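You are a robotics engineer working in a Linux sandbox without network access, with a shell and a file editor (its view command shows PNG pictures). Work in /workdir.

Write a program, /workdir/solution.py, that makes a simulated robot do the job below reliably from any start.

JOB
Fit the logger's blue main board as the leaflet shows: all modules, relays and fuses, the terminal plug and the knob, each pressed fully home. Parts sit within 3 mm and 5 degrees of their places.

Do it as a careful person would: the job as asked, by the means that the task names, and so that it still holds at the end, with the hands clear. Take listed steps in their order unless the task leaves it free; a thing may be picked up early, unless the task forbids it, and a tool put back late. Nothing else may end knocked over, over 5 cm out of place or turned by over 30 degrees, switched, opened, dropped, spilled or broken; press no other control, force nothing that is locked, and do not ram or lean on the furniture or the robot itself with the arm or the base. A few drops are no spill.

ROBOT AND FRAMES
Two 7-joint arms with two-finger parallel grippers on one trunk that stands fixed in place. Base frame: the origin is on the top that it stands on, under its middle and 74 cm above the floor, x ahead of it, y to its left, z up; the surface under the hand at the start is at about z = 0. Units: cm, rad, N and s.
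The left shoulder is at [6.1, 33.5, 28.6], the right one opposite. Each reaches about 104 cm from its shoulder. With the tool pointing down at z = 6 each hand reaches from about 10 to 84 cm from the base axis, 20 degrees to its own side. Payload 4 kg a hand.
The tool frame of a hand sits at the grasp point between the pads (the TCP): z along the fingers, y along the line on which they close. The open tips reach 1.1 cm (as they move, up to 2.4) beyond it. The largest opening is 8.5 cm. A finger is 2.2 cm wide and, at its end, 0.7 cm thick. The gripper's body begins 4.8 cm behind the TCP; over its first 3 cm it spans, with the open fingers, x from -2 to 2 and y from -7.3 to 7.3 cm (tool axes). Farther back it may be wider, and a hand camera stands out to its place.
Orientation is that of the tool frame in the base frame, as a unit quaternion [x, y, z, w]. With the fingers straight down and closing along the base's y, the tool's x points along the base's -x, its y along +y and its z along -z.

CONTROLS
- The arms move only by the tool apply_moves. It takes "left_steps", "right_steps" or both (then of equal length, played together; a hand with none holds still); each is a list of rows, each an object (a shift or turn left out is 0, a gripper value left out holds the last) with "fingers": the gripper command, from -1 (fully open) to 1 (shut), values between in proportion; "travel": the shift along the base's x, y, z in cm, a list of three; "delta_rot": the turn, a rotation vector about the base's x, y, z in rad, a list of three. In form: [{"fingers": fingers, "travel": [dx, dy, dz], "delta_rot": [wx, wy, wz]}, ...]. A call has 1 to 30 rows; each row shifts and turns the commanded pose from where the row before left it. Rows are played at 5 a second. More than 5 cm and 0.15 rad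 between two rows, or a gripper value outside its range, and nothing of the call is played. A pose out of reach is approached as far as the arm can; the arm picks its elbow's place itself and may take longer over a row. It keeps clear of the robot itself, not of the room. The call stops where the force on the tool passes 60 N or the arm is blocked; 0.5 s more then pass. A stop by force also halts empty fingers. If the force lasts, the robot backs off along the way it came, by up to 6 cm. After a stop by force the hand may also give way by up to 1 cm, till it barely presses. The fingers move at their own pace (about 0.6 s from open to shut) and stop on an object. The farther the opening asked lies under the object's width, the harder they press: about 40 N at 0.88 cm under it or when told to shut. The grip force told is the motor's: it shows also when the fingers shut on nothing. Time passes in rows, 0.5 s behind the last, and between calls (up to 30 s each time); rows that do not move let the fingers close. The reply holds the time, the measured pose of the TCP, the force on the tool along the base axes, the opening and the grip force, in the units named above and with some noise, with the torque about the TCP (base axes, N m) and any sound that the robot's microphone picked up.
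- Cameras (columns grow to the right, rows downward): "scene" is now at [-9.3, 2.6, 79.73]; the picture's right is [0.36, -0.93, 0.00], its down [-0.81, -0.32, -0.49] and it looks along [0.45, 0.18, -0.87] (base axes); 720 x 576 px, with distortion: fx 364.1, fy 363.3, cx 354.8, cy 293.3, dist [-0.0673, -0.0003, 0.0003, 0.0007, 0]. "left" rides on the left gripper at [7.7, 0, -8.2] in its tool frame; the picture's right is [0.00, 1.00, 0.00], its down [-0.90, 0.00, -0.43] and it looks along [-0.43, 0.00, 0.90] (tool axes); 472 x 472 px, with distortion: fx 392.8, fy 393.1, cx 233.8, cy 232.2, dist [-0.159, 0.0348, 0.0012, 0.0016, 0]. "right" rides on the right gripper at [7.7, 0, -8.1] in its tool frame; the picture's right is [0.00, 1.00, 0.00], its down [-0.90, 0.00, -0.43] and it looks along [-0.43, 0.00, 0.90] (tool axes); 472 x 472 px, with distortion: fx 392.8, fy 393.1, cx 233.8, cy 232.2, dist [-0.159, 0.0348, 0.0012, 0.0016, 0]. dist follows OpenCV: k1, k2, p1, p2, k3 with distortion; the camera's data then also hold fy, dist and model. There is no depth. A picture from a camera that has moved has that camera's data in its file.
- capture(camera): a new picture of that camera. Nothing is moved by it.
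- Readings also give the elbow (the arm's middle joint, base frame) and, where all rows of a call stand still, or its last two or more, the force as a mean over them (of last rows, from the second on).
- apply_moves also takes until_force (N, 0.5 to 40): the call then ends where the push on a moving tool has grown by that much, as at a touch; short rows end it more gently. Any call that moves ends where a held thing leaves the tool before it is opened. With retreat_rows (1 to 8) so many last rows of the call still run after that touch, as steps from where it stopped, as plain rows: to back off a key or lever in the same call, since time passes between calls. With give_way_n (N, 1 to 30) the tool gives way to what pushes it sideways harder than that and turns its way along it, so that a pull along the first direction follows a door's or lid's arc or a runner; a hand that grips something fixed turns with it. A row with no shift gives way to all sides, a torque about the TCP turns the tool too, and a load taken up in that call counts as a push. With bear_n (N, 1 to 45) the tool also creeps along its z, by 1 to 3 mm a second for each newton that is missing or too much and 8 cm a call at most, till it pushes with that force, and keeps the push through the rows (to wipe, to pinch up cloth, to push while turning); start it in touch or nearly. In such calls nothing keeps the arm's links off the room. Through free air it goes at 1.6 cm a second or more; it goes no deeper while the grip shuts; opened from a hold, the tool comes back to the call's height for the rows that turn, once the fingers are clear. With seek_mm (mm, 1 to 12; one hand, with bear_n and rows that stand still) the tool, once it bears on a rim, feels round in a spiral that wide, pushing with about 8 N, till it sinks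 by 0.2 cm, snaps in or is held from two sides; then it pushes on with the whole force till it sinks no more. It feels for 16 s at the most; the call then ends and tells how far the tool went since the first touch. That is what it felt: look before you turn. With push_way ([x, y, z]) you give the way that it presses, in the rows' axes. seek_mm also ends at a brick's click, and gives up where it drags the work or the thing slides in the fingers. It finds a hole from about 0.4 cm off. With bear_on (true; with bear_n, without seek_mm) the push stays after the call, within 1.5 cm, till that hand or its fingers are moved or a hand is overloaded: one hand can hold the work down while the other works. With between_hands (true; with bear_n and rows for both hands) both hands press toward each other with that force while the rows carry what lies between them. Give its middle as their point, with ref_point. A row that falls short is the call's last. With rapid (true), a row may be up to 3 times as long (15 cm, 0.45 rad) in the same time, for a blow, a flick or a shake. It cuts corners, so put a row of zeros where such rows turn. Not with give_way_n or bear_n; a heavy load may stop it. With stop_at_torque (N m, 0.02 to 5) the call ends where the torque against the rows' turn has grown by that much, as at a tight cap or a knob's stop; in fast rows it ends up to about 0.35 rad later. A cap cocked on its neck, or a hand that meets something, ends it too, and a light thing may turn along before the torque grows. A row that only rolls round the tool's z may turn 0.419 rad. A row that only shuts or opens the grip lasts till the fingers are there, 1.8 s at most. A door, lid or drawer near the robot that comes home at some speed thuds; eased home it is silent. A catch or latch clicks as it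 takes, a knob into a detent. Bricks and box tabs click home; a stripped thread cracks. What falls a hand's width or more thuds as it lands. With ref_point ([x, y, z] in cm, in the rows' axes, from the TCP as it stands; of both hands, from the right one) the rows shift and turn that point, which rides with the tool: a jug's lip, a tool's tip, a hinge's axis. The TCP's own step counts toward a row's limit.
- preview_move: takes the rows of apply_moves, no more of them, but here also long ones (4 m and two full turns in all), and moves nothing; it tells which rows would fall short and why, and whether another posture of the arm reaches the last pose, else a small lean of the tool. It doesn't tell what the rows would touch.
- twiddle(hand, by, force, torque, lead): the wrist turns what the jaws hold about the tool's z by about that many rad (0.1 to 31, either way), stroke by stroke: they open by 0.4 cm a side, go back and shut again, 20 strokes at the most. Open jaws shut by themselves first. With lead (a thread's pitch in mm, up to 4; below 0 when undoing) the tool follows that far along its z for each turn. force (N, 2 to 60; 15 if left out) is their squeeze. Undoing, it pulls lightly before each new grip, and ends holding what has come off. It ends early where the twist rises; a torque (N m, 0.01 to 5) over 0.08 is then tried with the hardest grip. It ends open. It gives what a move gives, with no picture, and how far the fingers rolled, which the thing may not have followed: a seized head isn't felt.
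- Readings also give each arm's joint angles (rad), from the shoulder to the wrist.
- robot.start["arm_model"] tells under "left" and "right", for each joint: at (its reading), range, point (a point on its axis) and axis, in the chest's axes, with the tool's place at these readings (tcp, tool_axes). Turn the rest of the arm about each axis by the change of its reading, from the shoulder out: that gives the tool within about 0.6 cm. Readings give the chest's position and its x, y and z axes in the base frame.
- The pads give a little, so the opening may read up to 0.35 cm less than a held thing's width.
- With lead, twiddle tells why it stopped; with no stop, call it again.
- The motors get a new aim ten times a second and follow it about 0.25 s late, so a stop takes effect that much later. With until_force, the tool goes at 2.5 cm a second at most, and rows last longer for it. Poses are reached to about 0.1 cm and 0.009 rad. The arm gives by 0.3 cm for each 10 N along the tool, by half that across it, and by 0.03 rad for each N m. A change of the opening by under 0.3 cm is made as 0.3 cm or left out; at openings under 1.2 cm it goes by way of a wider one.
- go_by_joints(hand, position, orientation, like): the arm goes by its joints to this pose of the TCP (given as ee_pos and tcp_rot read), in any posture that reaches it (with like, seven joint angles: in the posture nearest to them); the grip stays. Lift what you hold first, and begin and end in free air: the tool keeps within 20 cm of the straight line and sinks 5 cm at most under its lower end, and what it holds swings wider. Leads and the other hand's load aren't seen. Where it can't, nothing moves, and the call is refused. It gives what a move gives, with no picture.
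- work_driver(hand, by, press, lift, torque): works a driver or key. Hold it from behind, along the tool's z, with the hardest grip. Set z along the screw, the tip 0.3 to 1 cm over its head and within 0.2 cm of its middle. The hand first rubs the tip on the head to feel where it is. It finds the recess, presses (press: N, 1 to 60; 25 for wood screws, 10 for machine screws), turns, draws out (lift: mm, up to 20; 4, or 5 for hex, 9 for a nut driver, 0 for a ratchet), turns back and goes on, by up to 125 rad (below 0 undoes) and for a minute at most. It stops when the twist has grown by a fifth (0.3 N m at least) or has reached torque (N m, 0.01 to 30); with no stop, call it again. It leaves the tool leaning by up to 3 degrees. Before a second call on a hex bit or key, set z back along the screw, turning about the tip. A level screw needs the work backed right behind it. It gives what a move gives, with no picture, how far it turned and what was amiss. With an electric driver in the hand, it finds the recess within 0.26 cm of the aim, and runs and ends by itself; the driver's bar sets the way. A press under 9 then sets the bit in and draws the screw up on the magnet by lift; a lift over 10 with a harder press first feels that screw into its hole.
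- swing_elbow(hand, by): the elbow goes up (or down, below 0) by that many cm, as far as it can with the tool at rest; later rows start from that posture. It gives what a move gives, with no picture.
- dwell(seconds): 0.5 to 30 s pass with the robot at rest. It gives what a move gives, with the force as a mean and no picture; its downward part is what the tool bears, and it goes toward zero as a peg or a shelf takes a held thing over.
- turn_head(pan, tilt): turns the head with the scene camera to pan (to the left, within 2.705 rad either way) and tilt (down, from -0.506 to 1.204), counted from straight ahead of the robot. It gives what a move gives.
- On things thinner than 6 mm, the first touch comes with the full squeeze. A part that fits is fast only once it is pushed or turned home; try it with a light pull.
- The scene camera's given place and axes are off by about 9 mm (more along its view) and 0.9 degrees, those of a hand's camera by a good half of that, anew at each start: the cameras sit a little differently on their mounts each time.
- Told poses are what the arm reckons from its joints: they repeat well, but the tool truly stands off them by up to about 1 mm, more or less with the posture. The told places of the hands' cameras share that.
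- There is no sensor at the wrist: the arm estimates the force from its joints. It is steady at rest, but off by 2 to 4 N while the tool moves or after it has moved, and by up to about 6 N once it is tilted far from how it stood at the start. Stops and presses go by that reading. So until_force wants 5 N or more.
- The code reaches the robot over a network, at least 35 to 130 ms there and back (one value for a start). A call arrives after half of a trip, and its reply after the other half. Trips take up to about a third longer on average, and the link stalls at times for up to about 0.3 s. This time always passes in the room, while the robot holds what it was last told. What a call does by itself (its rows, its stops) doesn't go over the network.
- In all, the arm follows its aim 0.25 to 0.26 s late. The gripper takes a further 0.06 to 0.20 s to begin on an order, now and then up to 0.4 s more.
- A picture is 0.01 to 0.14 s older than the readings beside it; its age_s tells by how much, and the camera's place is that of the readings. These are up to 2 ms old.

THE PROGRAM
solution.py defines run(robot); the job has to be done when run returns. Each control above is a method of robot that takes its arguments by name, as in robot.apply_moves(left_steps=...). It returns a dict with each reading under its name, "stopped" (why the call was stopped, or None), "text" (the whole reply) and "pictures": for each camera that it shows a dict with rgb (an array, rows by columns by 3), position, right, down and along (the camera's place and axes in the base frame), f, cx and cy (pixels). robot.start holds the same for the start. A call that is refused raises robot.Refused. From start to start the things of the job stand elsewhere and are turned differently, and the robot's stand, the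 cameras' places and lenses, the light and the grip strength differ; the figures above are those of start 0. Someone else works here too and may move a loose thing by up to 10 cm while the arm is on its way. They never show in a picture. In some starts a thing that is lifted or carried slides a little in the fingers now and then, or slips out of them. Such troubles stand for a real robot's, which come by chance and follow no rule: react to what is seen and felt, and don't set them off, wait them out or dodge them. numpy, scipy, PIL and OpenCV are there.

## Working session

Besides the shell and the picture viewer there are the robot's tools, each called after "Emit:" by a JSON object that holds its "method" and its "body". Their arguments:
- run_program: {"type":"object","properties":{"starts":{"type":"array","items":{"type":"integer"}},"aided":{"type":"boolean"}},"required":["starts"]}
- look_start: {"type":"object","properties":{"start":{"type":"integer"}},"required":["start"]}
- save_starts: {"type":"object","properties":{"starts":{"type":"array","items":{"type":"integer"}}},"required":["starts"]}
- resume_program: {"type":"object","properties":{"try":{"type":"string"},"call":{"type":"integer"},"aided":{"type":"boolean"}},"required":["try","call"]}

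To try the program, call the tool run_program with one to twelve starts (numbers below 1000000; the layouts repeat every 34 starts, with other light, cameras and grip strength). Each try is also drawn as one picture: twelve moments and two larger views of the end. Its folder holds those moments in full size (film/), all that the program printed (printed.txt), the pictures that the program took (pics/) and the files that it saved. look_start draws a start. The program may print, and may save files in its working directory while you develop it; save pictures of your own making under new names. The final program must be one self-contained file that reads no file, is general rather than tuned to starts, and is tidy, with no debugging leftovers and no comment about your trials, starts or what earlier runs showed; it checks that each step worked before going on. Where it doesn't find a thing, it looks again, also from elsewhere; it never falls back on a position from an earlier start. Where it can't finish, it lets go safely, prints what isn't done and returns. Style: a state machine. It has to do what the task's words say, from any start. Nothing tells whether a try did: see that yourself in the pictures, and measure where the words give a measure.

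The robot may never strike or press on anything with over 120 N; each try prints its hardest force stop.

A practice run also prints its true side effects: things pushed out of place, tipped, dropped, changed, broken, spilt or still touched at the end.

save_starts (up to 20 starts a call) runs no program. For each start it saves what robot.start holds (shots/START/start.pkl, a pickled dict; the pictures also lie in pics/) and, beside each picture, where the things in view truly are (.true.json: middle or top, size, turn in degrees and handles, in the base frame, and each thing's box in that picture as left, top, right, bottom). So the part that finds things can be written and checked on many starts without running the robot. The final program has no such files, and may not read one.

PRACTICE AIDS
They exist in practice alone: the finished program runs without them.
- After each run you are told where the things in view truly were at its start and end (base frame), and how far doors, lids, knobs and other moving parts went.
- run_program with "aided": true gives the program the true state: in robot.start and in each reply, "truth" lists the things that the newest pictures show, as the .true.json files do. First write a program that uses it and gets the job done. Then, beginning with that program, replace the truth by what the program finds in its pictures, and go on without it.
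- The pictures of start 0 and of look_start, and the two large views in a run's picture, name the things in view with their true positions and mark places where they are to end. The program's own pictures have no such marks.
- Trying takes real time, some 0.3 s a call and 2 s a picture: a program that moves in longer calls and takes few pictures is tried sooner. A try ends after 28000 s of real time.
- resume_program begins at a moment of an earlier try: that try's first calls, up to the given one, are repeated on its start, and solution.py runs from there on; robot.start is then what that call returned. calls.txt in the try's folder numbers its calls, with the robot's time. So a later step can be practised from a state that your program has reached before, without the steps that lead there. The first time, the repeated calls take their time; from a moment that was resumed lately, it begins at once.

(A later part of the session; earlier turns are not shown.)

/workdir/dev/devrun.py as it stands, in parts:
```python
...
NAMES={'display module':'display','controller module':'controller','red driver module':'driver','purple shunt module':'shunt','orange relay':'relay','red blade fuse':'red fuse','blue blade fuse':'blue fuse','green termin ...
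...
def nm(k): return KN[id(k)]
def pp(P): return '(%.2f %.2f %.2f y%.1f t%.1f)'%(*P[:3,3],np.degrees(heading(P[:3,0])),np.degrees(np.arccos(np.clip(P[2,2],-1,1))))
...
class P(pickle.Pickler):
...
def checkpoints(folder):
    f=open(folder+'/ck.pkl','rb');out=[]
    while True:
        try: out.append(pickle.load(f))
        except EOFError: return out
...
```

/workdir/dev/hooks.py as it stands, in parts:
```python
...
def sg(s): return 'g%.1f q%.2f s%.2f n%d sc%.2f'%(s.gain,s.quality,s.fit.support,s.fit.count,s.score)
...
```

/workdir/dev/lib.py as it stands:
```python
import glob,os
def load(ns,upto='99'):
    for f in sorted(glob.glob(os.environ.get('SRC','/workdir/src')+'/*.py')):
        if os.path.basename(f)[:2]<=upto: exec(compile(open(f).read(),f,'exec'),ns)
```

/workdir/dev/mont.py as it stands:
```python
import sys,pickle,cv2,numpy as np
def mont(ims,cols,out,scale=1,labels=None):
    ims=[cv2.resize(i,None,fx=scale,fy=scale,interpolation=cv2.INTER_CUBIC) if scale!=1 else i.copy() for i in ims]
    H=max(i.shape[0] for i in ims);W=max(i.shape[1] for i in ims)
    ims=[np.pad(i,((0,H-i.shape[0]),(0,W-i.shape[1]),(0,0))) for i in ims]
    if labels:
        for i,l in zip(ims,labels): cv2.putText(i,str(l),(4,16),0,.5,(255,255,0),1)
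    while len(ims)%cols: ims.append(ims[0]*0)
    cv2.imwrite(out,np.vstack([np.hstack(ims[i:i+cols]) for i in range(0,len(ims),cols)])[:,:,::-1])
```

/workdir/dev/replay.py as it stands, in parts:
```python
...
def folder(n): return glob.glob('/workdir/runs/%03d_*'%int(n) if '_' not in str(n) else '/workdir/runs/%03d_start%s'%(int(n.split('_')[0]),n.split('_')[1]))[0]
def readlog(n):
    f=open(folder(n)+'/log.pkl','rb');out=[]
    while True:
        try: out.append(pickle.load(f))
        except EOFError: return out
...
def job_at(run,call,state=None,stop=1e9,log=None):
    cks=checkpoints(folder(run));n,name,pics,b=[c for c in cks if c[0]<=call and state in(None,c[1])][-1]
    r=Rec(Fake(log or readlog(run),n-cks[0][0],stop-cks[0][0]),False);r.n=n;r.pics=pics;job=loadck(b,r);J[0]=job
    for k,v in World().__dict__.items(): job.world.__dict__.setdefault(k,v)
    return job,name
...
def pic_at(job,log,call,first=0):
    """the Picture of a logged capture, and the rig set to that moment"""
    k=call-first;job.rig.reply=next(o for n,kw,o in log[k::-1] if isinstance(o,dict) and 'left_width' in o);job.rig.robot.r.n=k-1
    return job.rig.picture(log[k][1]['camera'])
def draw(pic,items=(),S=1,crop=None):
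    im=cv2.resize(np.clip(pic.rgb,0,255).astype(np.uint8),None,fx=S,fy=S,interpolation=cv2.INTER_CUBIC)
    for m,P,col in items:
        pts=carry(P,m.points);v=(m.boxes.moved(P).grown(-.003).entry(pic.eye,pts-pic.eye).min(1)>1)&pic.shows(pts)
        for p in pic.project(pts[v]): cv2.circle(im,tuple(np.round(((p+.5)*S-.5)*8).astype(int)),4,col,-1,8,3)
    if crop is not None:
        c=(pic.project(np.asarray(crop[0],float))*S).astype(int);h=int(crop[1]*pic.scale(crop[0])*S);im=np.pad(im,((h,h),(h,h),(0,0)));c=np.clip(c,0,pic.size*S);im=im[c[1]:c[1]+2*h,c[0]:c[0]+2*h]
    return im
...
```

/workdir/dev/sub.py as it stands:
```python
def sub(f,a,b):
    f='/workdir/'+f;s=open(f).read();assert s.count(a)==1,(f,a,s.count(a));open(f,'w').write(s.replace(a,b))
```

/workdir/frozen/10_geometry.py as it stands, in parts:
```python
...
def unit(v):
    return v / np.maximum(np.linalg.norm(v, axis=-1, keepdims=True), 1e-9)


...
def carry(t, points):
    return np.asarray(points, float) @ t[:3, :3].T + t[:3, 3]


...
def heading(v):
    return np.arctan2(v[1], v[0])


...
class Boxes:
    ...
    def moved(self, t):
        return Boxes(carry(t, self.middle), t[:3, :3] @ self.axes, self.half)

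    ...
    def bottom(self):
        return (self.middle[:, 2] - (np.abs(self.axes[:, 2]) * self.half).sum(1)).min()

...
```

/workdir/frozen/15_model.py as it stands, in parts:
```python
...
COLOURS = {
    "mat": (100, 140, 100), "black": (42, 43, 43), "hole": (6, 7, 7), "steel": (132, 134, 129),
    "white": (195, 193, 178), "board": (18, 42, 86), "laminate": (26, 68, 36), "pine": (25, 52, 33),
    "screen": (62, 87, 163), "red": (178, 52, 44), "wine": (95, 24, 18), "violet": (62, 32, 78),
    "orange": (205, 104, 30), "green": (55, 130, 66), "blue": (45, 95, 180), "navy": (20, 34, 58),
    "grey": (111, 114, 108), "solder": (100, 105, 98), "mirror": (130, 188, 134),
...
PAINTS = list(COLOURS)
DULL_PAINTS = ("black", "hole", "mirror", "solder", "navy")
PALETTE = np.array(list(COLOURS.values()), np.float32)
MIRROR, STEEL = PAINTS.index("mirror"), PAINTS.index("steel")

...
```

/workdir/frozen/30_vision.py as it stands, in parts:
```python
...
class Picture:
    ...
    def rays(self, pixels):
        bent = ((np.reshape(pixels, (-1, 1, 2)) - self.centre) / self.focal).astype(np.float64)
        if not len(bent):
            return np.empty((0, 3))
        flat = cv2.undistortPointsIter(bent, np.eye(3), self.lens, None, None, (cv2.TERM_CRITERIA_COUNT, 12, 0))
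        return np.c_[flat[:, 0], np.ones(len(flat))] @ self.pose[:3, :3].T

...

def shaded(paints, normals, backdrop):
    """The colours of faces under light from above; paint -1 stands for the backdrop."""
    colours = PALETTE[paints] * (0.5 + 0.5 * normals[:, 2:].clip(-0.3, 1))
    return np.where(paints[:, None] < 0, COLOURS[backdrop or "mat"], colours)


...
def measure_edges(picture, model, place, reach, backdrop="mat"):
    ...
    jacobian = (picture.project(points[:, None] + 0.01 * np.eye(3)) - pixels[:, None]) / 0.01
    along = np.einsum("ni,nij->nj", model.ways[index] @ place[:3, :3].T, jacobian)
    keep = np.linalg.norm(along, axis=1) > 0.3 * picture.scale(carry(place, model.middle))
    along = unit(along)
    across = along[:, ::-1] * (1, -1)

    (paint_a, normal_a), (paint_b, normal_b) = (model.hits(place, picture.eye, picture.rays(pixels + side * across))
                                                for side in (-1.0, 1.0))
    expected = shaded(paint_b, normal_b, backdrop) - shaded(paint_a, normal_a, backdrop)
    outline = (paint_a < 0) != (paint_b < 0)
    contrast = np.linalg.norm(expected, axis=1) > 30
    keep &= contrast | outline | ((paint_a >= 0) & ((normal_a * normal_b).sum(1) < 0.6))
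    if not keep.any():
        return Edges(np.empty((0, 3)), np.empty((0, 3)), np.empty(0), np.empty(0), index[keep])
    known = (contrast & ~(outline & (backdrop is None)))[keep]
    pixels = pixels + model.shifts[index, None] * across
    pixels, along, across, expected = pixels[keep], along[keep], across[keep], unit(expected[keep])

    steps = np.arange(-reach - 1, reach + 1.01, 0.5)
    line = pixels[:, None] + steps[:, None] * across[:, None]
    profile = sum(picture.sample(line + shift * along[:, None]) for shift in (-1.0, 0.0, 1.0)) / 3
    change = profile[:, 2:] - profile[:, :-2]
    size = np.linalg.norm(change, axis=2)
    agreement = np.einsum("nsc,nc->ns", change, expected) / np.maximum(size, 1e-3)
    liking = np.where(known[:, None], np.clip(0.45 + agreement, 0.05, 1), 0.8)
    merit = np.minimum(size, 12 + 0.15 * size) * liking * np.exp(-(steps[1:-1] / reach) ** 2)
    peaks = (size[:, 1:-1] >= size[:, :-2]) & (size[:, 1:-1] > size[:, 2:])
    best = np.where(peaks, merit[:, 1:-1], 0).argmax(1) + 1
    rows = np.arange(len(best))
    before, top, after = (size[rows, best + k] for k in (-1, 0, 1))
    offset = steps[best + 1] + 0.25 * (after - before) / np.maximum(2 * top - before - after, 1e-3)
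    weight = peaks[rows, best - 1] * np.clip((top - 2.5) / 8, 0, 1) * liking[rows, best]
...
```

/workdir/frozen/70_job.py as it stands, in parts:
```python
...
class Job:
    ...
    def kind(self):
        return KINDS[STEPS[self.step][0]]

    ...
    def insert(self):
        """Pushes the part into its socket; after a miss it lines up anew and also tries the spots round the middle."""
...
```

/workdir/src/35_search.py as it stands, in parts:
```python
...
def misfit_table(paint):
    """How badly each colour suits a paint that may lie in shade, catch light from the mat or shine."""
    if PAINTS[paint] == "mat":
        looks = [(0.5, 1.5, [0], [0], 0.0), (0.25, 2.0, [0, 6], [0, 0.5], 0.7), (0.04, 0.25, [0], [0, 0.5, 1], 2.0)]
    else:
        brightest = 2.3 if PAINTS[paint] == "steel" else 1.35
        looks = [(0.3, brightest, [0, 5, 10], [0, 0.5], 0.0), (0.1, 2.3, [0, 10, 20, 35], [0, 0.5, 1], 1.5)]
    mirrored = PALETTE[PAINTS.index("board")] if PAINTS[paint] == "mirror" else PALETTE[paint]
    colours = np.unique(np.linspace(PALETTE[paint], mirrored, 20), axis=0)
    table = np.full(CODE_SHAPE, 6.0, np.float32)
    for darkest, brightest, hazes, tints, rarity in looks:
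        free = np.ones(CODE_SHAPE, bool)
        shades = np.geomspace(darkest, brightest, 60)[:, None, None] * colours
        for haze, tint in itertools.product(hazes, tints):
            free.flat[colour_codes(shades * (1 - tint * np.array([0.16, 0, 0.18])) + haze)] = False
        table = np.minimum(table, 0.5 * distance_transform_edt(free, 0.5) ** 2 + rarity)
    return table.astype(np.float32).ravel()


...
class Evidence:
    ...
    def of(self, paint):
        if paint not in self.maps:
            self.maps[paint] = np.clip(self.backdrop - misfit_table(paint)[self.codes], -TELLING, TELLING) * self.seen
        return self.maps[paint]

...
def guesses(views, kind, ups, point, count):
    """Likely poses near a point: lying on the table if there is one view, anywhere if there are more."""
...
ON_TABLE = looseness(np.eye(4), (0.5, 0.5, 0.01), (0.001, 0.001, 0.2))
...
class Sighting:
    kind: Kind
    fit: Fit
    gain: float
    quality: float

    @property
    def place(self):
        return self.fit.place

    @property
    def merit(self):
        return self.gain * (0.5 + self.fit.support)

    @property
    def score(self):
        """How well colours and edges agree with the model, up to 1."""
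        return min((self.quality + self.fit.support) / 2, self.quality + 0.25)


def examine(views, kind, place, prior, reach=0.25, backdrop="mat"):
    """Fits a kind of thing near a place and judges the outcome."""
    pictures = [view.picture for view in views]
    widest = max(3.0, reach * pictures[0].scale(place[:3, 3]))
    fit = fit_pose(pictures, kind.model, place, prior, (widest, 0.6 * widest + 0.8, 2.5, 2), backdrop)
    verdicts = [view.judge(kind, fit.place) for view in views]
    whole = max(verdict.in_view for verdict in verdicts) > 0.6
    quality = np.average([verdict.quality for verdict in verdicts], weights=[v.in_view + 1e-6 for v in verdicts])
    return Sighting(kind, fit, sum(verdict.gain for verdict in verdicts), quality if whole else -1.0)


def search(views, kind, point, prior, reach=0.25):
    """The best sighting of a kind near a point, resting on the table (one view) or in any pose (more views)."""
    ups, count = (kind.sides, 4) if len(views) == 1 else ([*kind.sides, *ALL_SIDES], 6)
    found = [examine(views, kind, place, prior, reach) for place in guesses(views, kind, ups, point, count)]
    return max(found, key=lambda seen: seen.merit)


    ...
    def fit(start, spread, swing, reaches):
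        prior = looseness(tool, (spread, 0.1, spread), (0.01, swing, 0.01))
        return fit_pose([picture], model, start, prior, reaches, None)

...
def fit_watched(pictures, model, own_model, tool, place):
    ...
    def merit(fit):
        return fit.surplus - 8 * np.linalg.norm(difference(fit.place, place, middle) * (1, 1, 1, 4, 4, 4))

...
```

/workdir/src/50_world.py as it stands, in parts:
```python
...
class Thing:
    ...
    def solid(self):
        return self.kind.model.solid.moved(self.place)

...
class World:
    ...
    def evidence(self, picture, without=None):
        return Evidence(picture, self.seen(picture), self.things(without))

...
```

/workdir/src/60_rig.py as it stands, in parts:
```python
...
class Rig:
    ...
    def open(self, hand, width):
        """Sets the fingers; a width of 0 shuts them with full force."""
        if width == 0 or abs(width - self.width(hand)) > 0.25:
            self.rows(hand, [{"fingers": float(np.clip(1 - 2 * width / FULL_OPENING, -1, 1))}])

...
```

View /workdir/viz/a.png

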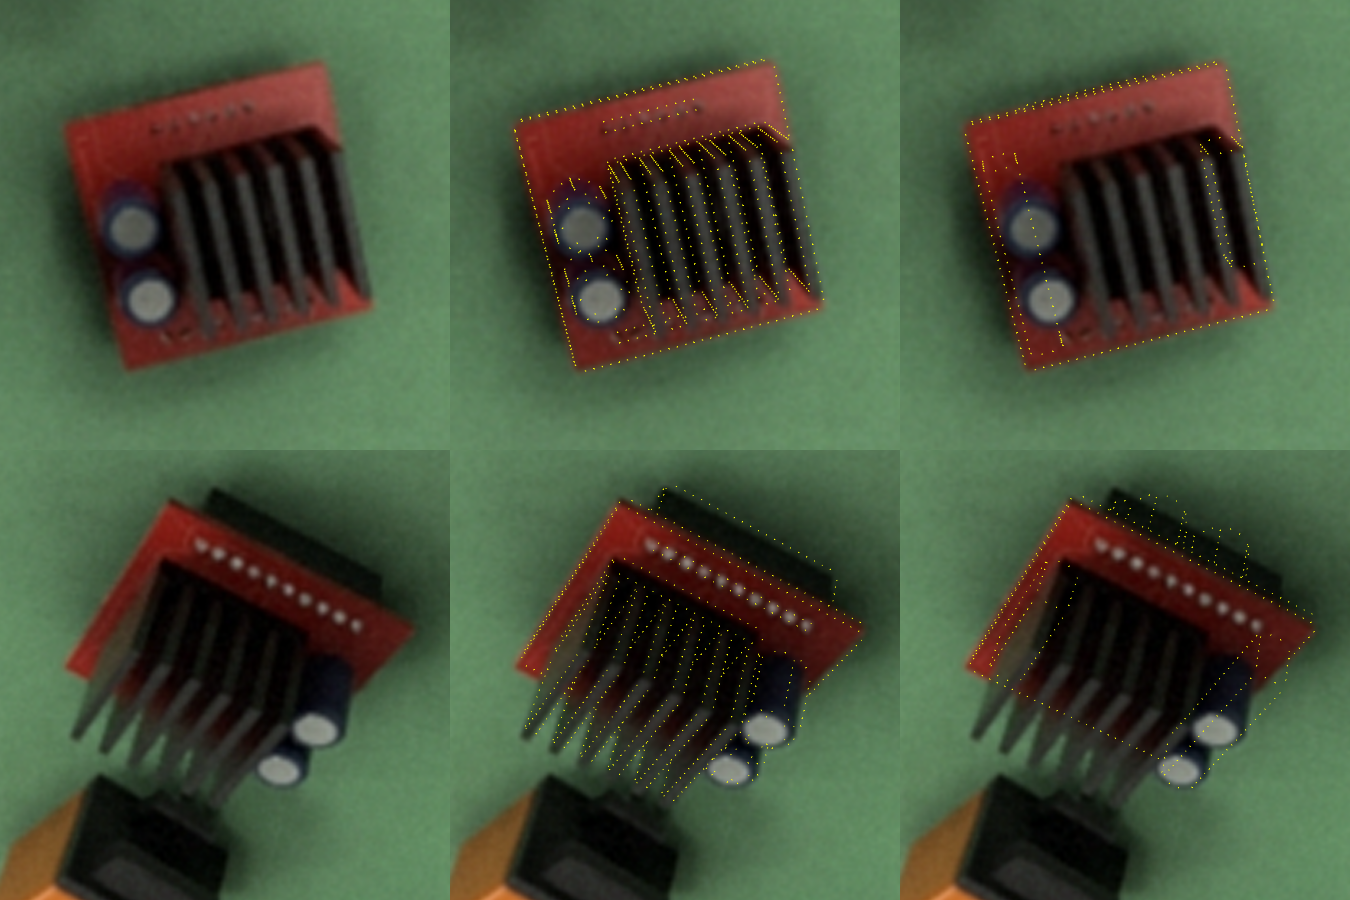

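```bash
cd /workdir; export OMP_NUM_THREADS=1 OPENBLAS_NUM_THREADS=1
cat > dev/mk_merit.py <<'E'
"""candidate sightings of logged inspections, labelled right/wrong"""
import sys;sys.path.insert(0,'/workdir/dev')
from replay import *
import devrun
OUT=[];so=sys.stdout
def right(K,P,t):
    c=carry(P,K.model.middle)
    if np.linalg.norm(c-t['centre'])>.6 or abs(np.degrees(np.arccos(np.clip(P[2,2],-1,1)))-t['tilt'])>14: return False
    return K is KINDS['knob'] or abs(P[2,0])>.8 or abs((np.degrees(heading(P[:3,0]))-t['yaw']+90)%180-90)<15
for run in sys.argv[1:]:
    log=readlog(run);cks=checkpoints(folder(run))
    for a,b in zip(cks,cks[1:]):
        if a[1]!='inspect': continue
        job,_=job_at(run,a[0],a[1],log=log);w=job.world;part=job.part;K=part.kind
        cs=[c for c in range(a[0]+1,b[0]+1) if log[c][0]=='capture']
        if len(cs)<2: continue
        T=[t for t in log[cs[0]][2]['truth'] if NAMES.get(t['name'])==nm(K) and np.linalg.norm(t['centre']-part.middle)<3]
        if not T: continue
        V=[w.evidence(pic_at(job,log,c),part) for c in cs[:2]];t=T[0]
        for views in (V,V[:1],V[1:]):
            if len(views)==1 and t['foot_top_z'][0]>.3: continue
            ups,count,prior=(K.sides,4,ON_TABLE) if len(views)==1 else ([*K.sides,*ALL_SIDES],6,ANYWHERE)
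            S=[examine(views,K,P,prior) for P in guesses(views,K,ups,np.array(t['centre'])+(.1,.1,0),count)]
            OUT.append((run,a[0],nm(K),len(views),[(right(K,s.place,t),s.gain,s.quality,s.fit.support,s.fit.count,K.model.solid.moved(s.place).bottom()) for s in S]))
    pickle.dump(OUT,open('/tmp/merit_%s.pkl'%sys.argv[1],'wb'))
E
(python3 dev/mk_merit.py 25_9 24_6 23_1 22_31 >/dev/null &  python3 dev/mk_merit.py 25_8 25_10 23_5 21_12 > /dev/null; wait)
cat > /tmp/t10.py <<'E'
import pickle,glob,numpy as np
O=[o for f in glob.glob('/tmp/merit_*.pkl') for o in pickle.load(open(f,'rb'))]
print(len(O),'no right candidate:',[o[:4] for o in O if not any(c[0] for c in o[4])])
O=[o for o in O if any(c[0] for c in o[4]) and not all(c[0] for c in o[4])]
for lam,ch in ((0,.3),(.03,.3),(.06,.3),(.1,.3),(.06,.15),(.06,.4),(.15,.3)):
    M=[]
    for o in O:
        m=[(g*(.5+s)+lam*n*(1-ch/max(s,.01)),r) for r,g,q,s,n,b in o[4]]
        M.append(max([x for x,r in m if not r])/max(x for x,r in m if r))
    M=np.array(M);print(lam,ch,len(M),'ratio p50 %.2f p90 %.2f'%tuple(np.percentile(M,(50,90))),[(*O[i][:4],round(M[i],2)) for i in np.argsort(-M)[:6] if M[i]>.92])
print('lowest right',sorted(round(c[5],2) for o in O for c in o[4] if c[0])[:10])
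E
python3 /tmp/t10.py | sed 's/np.float64//g' | fold -w 240
```

```text
390 no right candidate: [('24_6', 970, 'plug', 1), ('23_1', 603, 'plug', 2), ('23_1', 603, 'plug', 1), ('23_5', 596, 'blue fuse', 1), ('23_5', 856, 'plug', 2), ('23_5', 856, 'plug', 1), ('21_12', 455, 'red fuse', 1), ('21_12', 455, 'red fus
e', 1)]
0 0.3 321 ratio p50 0.54 p90 0.78 [('25_9', 169, 'driver', 2, (1.04)), ('25_8', 610, 'plug', 1, (1.04)), ('23_1', 622, 'plug', 1, (0.95)), ('25_8', 212, 'driver', 1, (0.94)), ('24_6', 1095, 'knob', 2, (0.94)), ('25_10', 577, 'plug', 1, (0.9
3))]
0.03 0.3 321 ratio p50 0.50 p90 0.76 [('25_8', 610, 'plug', 1, (1.02)), ('23_1', 622, 'plug', 1, (0.98)), ('23_5', 856, 'plug', 1, (0.96)), ('21_12', 644, 'plug', 1, (0.95)), ('23_1', 603, 'plug', 1, (0.95)), ('24_6', 1095, 'knob', 2, (0.95
))]
0.06 0.3 321 ratio p50 0.46 p90 0.74 [('21_12', 718, 'knob', 1, (1.02)), ('25_8', 610, 'plug', 1, (1.01)), ('23_1', 622, 'plug', 1, (1.01)), ('23_5', 856, 'plug', 1, (0.99)), ('23_1', 603, 'plug', 1, (0.99)), ('21_12', 644, 'plug', 1, (0.99
))]
0.1 0.3 321 ratio p50 0.43 p90 0.72 [('21_12', 718, 'knob', 1, (1.12)), ('23_1', 622, 'plug', 1, (1.05)), ('23_5', 856, 'plug', 1, (1.05)), ('23_1', 603, 'plug', 1, (1.04)), ('21_12', 644, 'plug', 1, (1.03)), ('25_8', 610, 'plug', 1, (0.99)
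)]
0.06 0.15 321 ratio p50 0.50 p90 0.77 [('21_12', 718, 'knob', 1, (1.12)), ('25_8', 610, 'plug', 1, (1.05)), ('23_1', 622, 'plug', 1, (1.01)), ('24_6', 1095, 'knob', 1, (1.0)), ('23_5', 856, 'plug', 1, (0.99)), ('23_1', 603, 'plug', 1, (0.99
))]
0.06 0.4 321 ratio p50 0.43 p90 0.72 [('23_1', 622, 'plug', 1, (1.01)), ('23_5', 856, 'plug', 1, (0.99)), ('21_12', 644, 'plug', 1, (0.99)), ('23_1', 603, 'plug', 1, (0.99)), ('25_8', 610, 'plug', 1, (0.98)), ('21_12', 718, 'knob', 1, (0.96
))]
0.15 0.3 321 ratio p50 0.40 p90 0.71 [('21_12', 718, 'knob', 1, (1.24)), ('23_5', 856, 'plug', 1, (1.13)), ('23_1', 603, 'plug', 1, (1.11)), ('23_1', 622, 'plug', 1, (1.09)), ('21_12', 644, 'plug', 1, (1.08)), ('22_31', 511, 'blue fuse', 2,
 (1.0))]
lowest right [(-1.36), (-0.89), (-0.81), (-0.74), (-0.73), (-0.72), (-0.7), (-0.69), (-0.68), (-0.68)]
```

```bash
cd /workdir; export OMP_NUM_THREADS=1 OPENBLAS_NUM_THREADS=1
python3 - <<'E'
import sys;sys.path.insert(0,'dev')
from sub import sub
sub('src/30_vision.py','''    @property
    def surplus(self):
        """How many more points lie on an edge than for a doubtful fit."""
        return self.count * (1 - 0.6 / max(self.support, 0.01))
''','''    def surplus(self, support):
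        """How many more points lie on an edge than would at that support."""
        return self.count * (1 - support / max(self.support, 0.01))
''')
sub('src/35_search.py','return fit.surplus - 8','return fit.surplus(0.6) - 8')
sub('src/35_search.py','return self.gain * (0.5 + self.fit.support)','return self.gain * (0.5 + self.fit.support) + 0.05 * self.fit.surplus(0.4)')
sub('src/35_search.py','''    whole = max(verdict.in_view for verdict in verdicts) > 0.6
    quality = np.average([verdict.quality for verdict in verdicts], weights=[v.in_view + 1e-6 for v in verdicts])
    return Sighting(kind, fit, sum(verdict.gain for verdict in verdicts), quality if whole else -1.0)
''','''    if kind.model.solid.moved(fit.place).bottom() < -0.7 and kind is not BOARD_KIND:
        return Sighting(kind, fit, 0.0, -1.0)
    whole = max(verdict.in_view for verdict in verdicts) > 0.6
    quality = np.average([verdict.quality for verdict in verdicts], weights=[v.in_view + 1e-6 for v in verdicts])
    return Sighting(kind, fit, sum(verdict.gain for verdict in verdicts), quality if whole else -1.0)
''')
E
cat > /tmp/t11.py <<'E'
import sys;sys.path.insert(0,'/workdir/dev')
from replay import *
import devrun
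ims=[];K=KINDS['plug']
for run,call in (('23_1',603),('23_5',856),('24_6',970),('25_8',600),('25_8',610),('25_9',680),('21_12',644)):
    log=readlog(run);cks=checkpoints(folder(run));a,b=[(a,b) for a,b in zip(cks,cks[1:]) if a[1]=='inspect' and a[0]<=call][-1]
    job,_=job_at(run,a[0],a[1],log=log);w=job.world;part=job.part
    for c in [c for c in range(a[0]+1,b[0]+1) if log[c][0]=='capture'][:2]:
        p=pic_at(job,log,c);t=[t for t in log[c][2]['truth'] if NAMES.get(t['name'])=='plug'][0];v=w.evidence(p,part)
        s=search([v],K,np.array(t['centre']),ON_TABLE);print(run,c,pp(part.place),pp(s.place),sg(s),t['centre'],t['yaw'],t['tilt'])
        ims.append(draw(p,[],6,(np.array(t['centre']),2.4)))
        q=copy.copy(p);q.rgb=np.stack([v.of(PAINTS.index('green'))]*3,-1)*40+128;ims.append(draw(q,[(K.model,s.place,(255,0,0))],6,(np.array(t['centre']),2.4)))
mont([cv2.resize(i,(300,300)) for i in ims[:24]],6,'/workdir/viz/a.png',1)
E
python3 /tmp/t11.py
```

```text
23_1 608 (17.75 -24.43 0.74 y-81.4 t90.0) (17.85 -24.59 0.74 y-84.5 t90.0) g13.8 q0.90 s0.28 n31 sc0.59 [16.5, -24.6, 0.8] -82.0 90
23_1 611 (17.75 -24.43 0.74 y-81.4 t90.0) (18.54 -18.05 0.74 y-82.8 t90.0) g13.7 q0.66 s0.68 n157 sc0.67 [17.2, -18.1, 0.8] -82.0 90
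23_5 860 (19.81 -27.70 0.74 y161.6 t90.0) (21.50 -26.95 0.74 y-106.4 t90.0) g9.7 q0.62 s0.26 n28 sc0.44 [20.2, -26.7, 0.8] 162.0 90
23_5 863 (19.81 -27.70 0.74 y161.6 t90.0) (20.83 -24.67 0.74 y-18.0 t90.0) g1.1 q0.06 s0.37 n87 sc0.22 [20.2, -26.7, 0.8] 162.0 90
24_6 974 (14.88 -19.94 0.06 y0.0 t0.0) (15.08 -21.38 1.20 y79.9 t90.0) g2.9 q0.21 s0.32 n42 sc0.27 [14.5, -20.0, 0.8] -13.0 90
24_6 980 (14.88 -19.94 0.06 y0.0 t0.0) (14.64 -18.88 0.74 y-12.8 t90.0) g15.2 q0.89 s0.67 n158 sc0.78 [14.5, -20.0, 0.8] -13.0 90
25_8 575 (35.63 -45.17 0.74 y29.9 t90.0) (35.72 -45.14 0.74 y27.4 t90.0) g15.8 q0.93 s0.39 n50 sc0.66 [36.3, -46.1, 0.8] 29.0 90
25_8 580 (35.63 -45.17 0.74 y29.9 t90.0) (35.66 -45.18 0.74 y29.5 t90.0) g15.8 q0.86 s0.82 n164 sc0.84 [36.3, -46.1, 0.8] 29.0 90
25_8 614 (26.26 2.82 -0.00 y-135.6 t0.0) (26.26 2.65 -0.00 y-135.5 t0.0) g10.2 q0.71 s0.58 n101 sc0.65 [26.4, 2.8, 1.2] -135.0 0
25_8 618 (26.26 2.82 -0.00 y-135.6 t0.0) (26.41 2.62 -0.00 y-134.8 t0.0) g13.6 q0.78 s0.69 n135 sc0.73 [26.4, 2.8, 1.2] -135.0 0
25_9 681 (26.81 3.81 0.74 y-45.0 t90.0) (26.71 3.86 0.74 y-44.2 t90.0) g16.4 q0.96 s0.47 n77 sc0.72 [25.8, 3.0, 0.8] -44.0 90
25_9 685 (26.81 3.81 0.74 y-45.0 t90.0) (26.89 3.83 0.74 y-44.6 t90.0) g15.2 q0.85 s0.77 n145 sc0.81 [25.8, 3.0, 0.8] -44.0 90
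21_12 648 (18.63 -18.00 0.74 y-5.9 t90.0) (17.47 -19.05 0.74 y83.4 t90.0) g11.5 q0.70 s0.44 n48 sc0.57 [18.3, -18.9, 0.8] -6.0 90
21_12 651 (18.63 -18.00 0.74 y-5.9 t90.0) (18.63 -17.94 0.74 y-5.5 t90.0) g15.6 q0.84 s0.58 n117 sc0.71 [18.3, -18.9, 0.8] -6.0 90
```

View /workdir/viz/a.png

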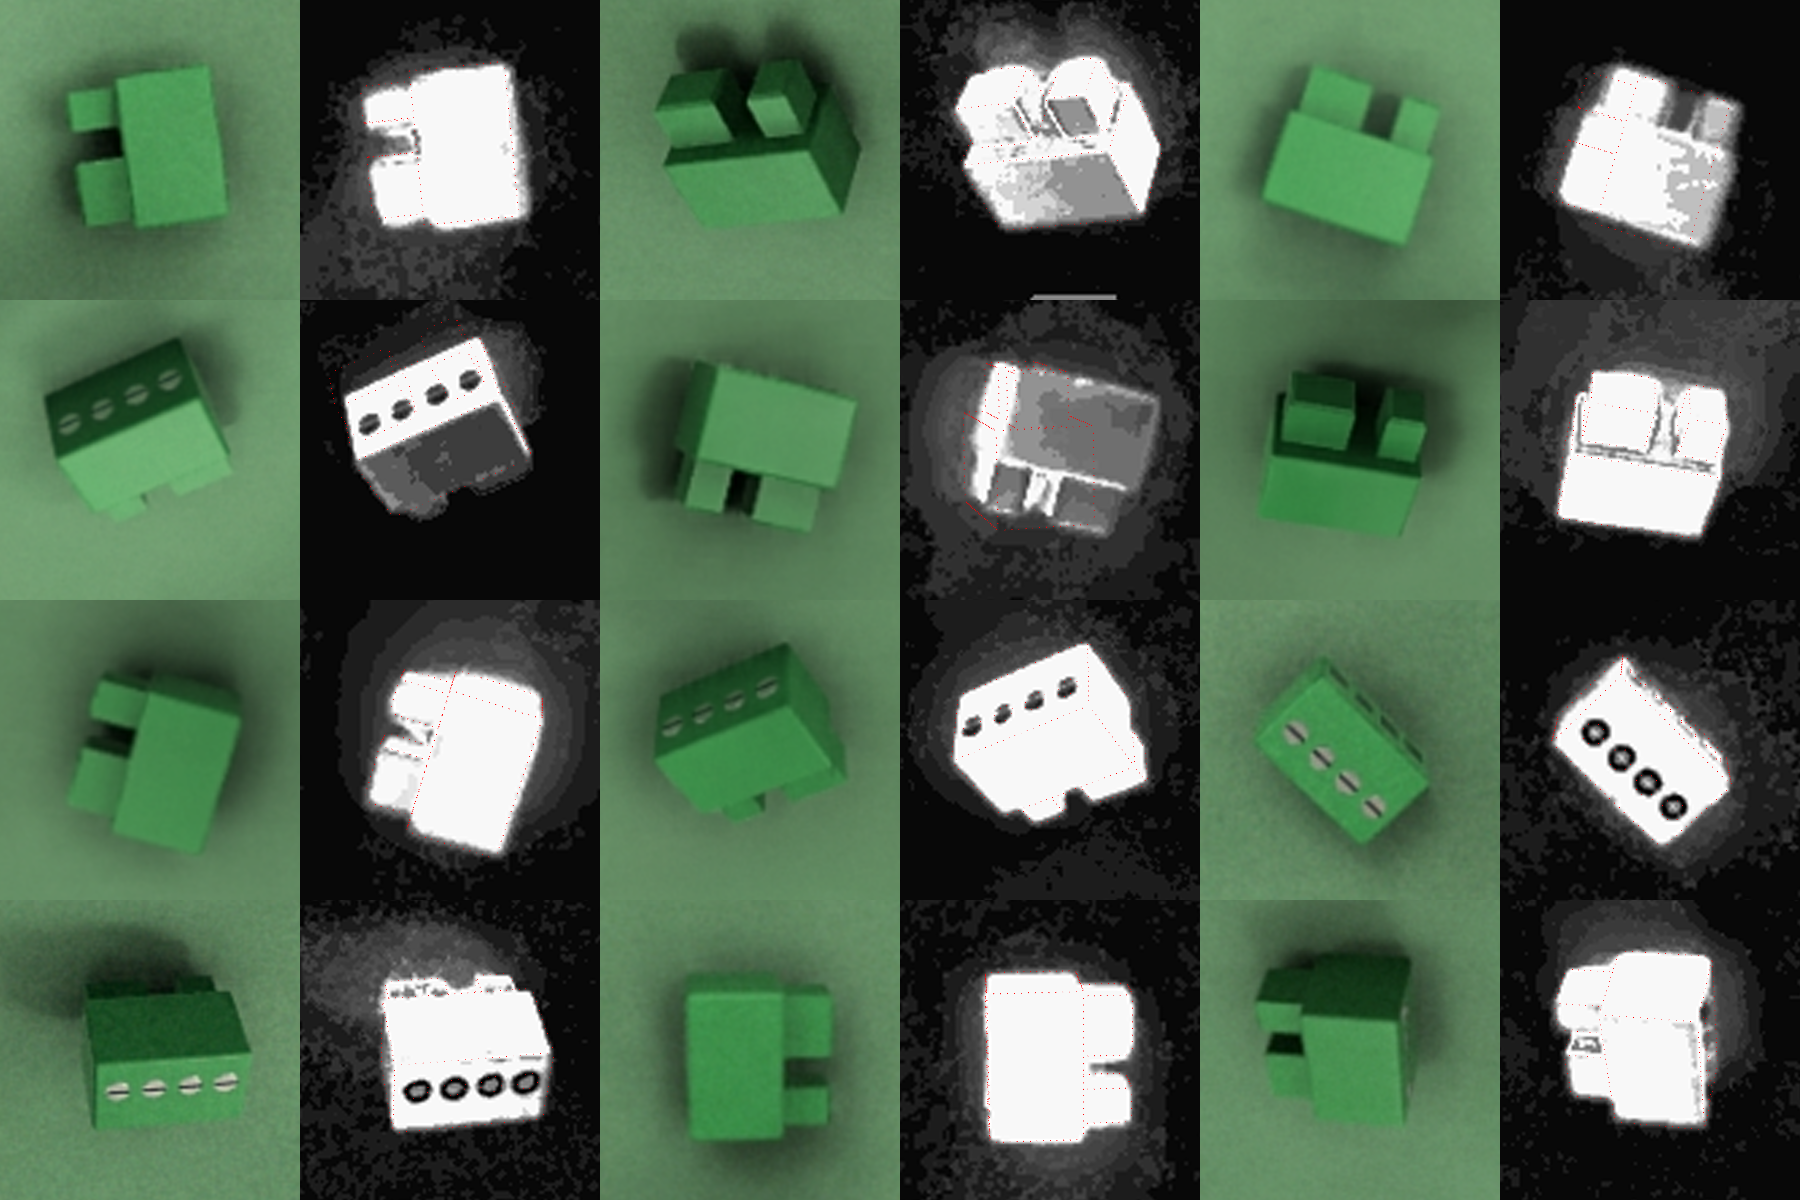

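```bash
cd /workdir; export OMP_NUM_THREADS=1 OPENBLAS_NUM_THREADS=1; rm -rf bak/src_a; cp -r src bak/src_a
python3 - <<'E'
import sys;sys.path.insert(0,'dev')
from sub import sub
sub('src/30_vision.py','''def shaded(paints, normals, backdrop):
    """The colours of faces under light from above; paint -1 stands for the backdrop."""
    colours = PALETTE[paints] * (0.5 + 0.5 * normals[:, 2:].clip(-0.3, 1))
    return np.where(paints[:, None] < 0, COLOURS[backdrop or "mat"], colours)
''','''def shaded(paints, normals):
    """The colours of faces under light from above; paint -1 stands for the mat, first lit and then in shade."""
    colours = PALETTE[paints] * (0.5 + 0.5 * normals[:, 2:].clip(-0.3, 1))
    return np.array([np.where(paints[:, None] < 0, PALETTE[0] * light, colours) for light in (1.0, 0.55)])
''')
sub('src/30_vision.py','''    expected = shaded(paint_b, normal_b, backdrop) - shaded(paint_a, normal_a, backdrop)
''','''    expected = shaded(paint_b, normal_b) - shaded(paint_a, normal_a)
''')
sub('src/30_vision.py','contrast = np.linalg.norm(expected, axis=1) > 30','contrast = np.linalg.norm(expected[0], axis=1) > 30')
sub('src/30_vision.py','unit(expected[keep])','unit(expected[:, keep])')
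sub('src/30_vision.py','''np.einsum("nsc,nc->ns", change, expected) / np''','''np.einsum("nsc,knc->kns", change, expected).max(0) / np''')
sub('src/35_search.py','''    mirrored = PALETTE''','''    if PAINTS[paint] in GLOSSY_PAINTS:
        looks.append((0.7, 1.35, [40, 50, 60, 75, 90, 110, 140], [0], 2.0))
    mirrored = PALETTE''')
sub('src/15_model.py','''DULL_PAINTS = ("black", "hole", "mirror", "solder", "navy")
''','''DULL_PAINTS = ("black", "hole", "mirror", "solder", "navy")
GLOSSY_PAINTS = ("red", "orange", "green", "blue")
''')
E
python3 /tmp/t11.py; mkdir -p /tmp/old; mv /tmp/merit_* /tmp/old/
(python3 dev/mk_merit.py 25_9 24_6 23_1 22_31 >/dev/null &  python3 dev/mk_merit.py 25_8 25_10 23_5 21_12 > /dev/null; wait)
cat > /tmp/t10.py <<'E'
import pickle,glob,numpy as np
for d in ('/tmp/old','/tmp'):
  O=[o for f in glob.glob(d+'/merit_*.pkl') for o in pickle.load(open(f,'rb'))]
  print(len(O),'no right candidate:',[o[:4] for o in O if not any(c[0] for c in o[4])])
  for k in sorted({o[2] for o in O}):
    a=np.array([max([c for c in o[4] if c[0]],key=lambda c:c[1]*(.5+c[3]))[2:4] for o in O if o[2]==k and any(c[0] for c in o[4])]);b=np.array([c[2:4] for o in O if o[2]==k for c in o[4] if not c[0]])
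    print('   ',k,len(a),'right q,s p10',np.percentile(a,10,axis=0).round(2),'med',np.median(a,0).round(2),'wrong med',np.median(b,0).round(2),'p95',np.percentile(b,95,axis=0).round(2))
  O=[o for o in O if any(c[0] for c in o[4]) and not all(c[0] for c in o[4])]
  for lam,ch in ((.05,.4),):
    M=[]
    for o in O:
        m=[(g*(.5+s)+lam*n*(1-ch/max(s,.01)),r) for r,g,q,s,n,b in o[4]]
        M.append(max([x for x,r in m if not r])/max(x for x,r in m if r))
    M=np.array(M);print(lam,ch,len(M),'ratio p50 %.2f p90 %.2f'%tuple(np.percentile(M,(50,90))),[(*O[i][:4],round(M[i],2)) for i in np.argsort(-M)[:8] if M[i]>.92])
E
python3 /tmp/t10.py | sed 's/np.float64//g' | fold -w 240
```

```text
23_1 608 (17.75 -24.43 0.74 y-81.4 t90.0) (17.72 -24.46 0.74 y-81.6 t90.0) g14.6 q0.96 s0.78 n86 sc0.87 [16.5, -24.6, 0.8] -82.0 90
23_1 611 (17.75 -24.43 0.74 y-81.4 t90.0) (18.54 -18.04 0.74 y-82.6 t90.0) g13.7 q0.66 s0.69 n161 sc0.68 [17.2, -18.1, 0.8] -82.0 90
23_5 860 (19.81 -27.70 0.74 y161.6 t90.0) (19.79 -27.76 0.74 y161.9 t90.0) g12.0 q0.79 s0.93 n101 sc0.86 [20.2, -26.7, 0.8] 162.0 90
23_5 863 (19.81 -27.70 0.74 y161.6 t90.0) (19.88 -27.59 0.74 y161.7 t90.0) g2.3 q0.13 s0.67 n132 sc0.38 [20.2, -26.7, 0.8] 162.0 90
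24_6 974 (14.88 -19.94 0.06 y0.0 t0.0) (15.29 -19.11 1.19 y52.7 t90.0) g3.1 q0.24 s0.57 n78 sc0.40 [14.5, -20.0, 0.8] -13.0 90
24_6 980 (14.88 -19.94 0.06 y0.0 t0.0) (14.64 -18.88 0.74 y-13.0 t90.0) g15.2 q0.88 s0.70 n164 sc0.79 [14.5, -20.0, 0.8] -13.0 90
25_8 575 (35.63 -45.17 0.74 y29.9 t90.0) (35.71 -45.17 0.74 y29.1 t90.0) g16.1 q0.94 s0.74 n93 sc0.84 [36.3, -46.1, 0.8] 29.0 90
25_8 580 (35.63 -45.17 0.74 y29.9 t90.0) (35.66 -45.19 0.74 y29.4 t90.0) g15.8 q0.85 s0.83 n166 sc0.84 [36.3, -46.1, 0.8] 29.0 90
25_8 614 (26.26 2.82 -0.00 y-135.6 t0.0) (26.24 2.65 -0.00 y-135.0 t0.0) g10.2 q0.71 s0.77 n135 sc0.74 [26.4, 2.8, 1.2] -135.0 0
25_8 618 (26.26 2.82 -0.00 y-135.6 t0.0) (26.41 2.62 -0.00 y-134.8 t0.0) g13.7 q0.78 s0.70 n137 sc0.74 [26.4, 2.8, 1.2] -135.0 0
25_9 681 (26.81 3.81 0.74 y-45.0 t90.0) (26.71 3.86 0.74 y-44.0 t90.0) g16.4 q0.96 s0.98 n160 sc0.97 [25.8, 3.0, 0.8] -44.0 90
25_9 685 (26.81 3.81 0.74 y-45.0 t90.0) (26.89 3.83 0.74 y-44.7 t90.0) g15.2 q0.85 s0.78 n148 sc0.82 [25.8, 3.0, 0.8] -44.0 90
21_12 648 (18.63 -18.00 0.74 y-5.9 t90.0) (18.57 -17.85 0.74 y-6.2 t90.0) g14.2 q0.93 s0.89 n105 sc0.91 [18.3, -18.9, 0.8] -6.0 90
21_12 651 (18.63 -18.00 0.74 y-5.9 t90.0) (18.63 -17.94 0.74 y-5.6 t90.0) g15.5 q0.84 s0.58 n117 sc0.71 [18.3, -18.9, 0.8] -6.0 90
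390 no right candidate: [('24_6', 970, 'plug', 1), ('23_1', 603, 'plug', 2), ('23_1', 603, 'plug', 1), ('23_5', 596, 'blue fuse', 1), ('23_5', 856, 'plug', 2), ('23_5', 856, 'plug', 1), ('21_12', 455, 'red fuse', 1), ('21_12', 455, 'red fus
e', 1)]
    blue fuse 50 right q,s p10 [0.85 0.79] med [0.96 0.9 ] wrong med [0.53 0.33] p95 [0.81 0.6 ]
    controller 24 right q,s p10 [0.39 0.57] med [0.54 0.73] wrong med [0.24 0.31] p95 [0.45 0.49]
    display 29 right q,s p10 [0.45 0.58] med [0.66 0.76] wrong med [0.26 0.32] p95 [0.44 0.56]
    driver 42 right q,s p10 [0.47 0.57] med [0.64 0.73] wrong med [0.45 0.36] p95 [0.64 0.53]
    knob 30 right q,s p10 [0.49 0.4 ] med [0.65 0.57] wrong med [0.59 0.29] p95 [0.71 0.5 ]
    plug 37 right q,s p10 [0.69 0.32] med [0.87 0.61] wrong med [0.71 0.3 ] p95 [0.83 0.42]
    red fuse 41 right q,s p10 [0.81 0.73] med [0.93 0.85] wrong med [0.55 0.35] p95 [0.76 0.61]
    relay 104 right q,s p10 [0.71 0.57] med [0.85 0.67] wrong med [0.6  0.33] p95 [0.77 0.52]
    shunt 25 right q,s p10 [0.72 0.69] med [0.85 0.8 ] wrong med [0.59 0.37] p95 [0.74 0.47]
0.05 0.4 321 ratio p50 0.44 p90 0.74 [('23_1', 622, 'plug', 1, (1.0)), ('25_8', 610, 'plug', 1, (0.99)), ('23_5', 856, 'plug', 1, (0.98)), ('21_12', 644, 'plug', 1, (0.98)), ('23_1', 603, 'plug', 1, (0.97)), ('24_6', 1095, 'knob', 2, (0.94)
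), ('21_12', 718, 'knob', 1, (0.94)), ('25_10', 577, 'plug', 1, (0.94))]
390 no right candidate: [('24_6', 970, 'plug', 1), ('23_1', 603, 'plug', 2), ('23_1', 603, 'plug', 1), ('23_5', 596, 'blue fuse', 1), ('23_5', 856, 'plug', 2), ('21_12', 455, 'red fuse', 1), ('21_12', 455, 'red fuse', 1)]
    blue fuse 50 right q,s p10 [0.85 0.81] med [0.97 0.9 ] wrong med [0.52 0.37] p95 [0.75 0.63]
    controller 24 right q,s p10 [0.39 0.57] med [0.54 0.74] wrong med [0.21 0.29] p95 [0.44 0.49]
    display 29 right q,s p10 [0.45 0.59] med [0.66 0.76] wrong med [0.21 0.32] p95 [0.37 0.57]
    driver 42 right q,s p10 [0.46 0.58] med [0.64 0.74] wrong med [0.39 0.38] p95 [0.65 0.57]
    knob 30 right q,s p10 [0.49 0.55] med [0.65 0.67] wrong med [0.62 0.31] p95 [0.71 0.61]
    plug 38 right q,s p10 [0.62 0.62] med [0.88 0.75] wrong med [0.67 0.35] p95 [0.81 0.48]
    red fuse 41 right q,s p10 [0.84 0.74] med [0.93 0.88] wrong med [0.54 0.39] p95 [0.8  0.65]
    relay 104 right q,s p10 [0.76 0.59] med [0.88 0.7 ] wrong med [0.59 0.36] p95 [0.77 0.57]
    shunt 25 right q,s p10 [0.72 0.72] med [0.85 0.83] wrong med [0.6  0.37] p95 [0.74 0.48]
0.05 0.4 317 ratio p50 0.42 p90 0.63 [('25_8', 610, 'plug', 1, (1.01)), ('21_12', 718, 'knob', 1, (0.94))]
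```

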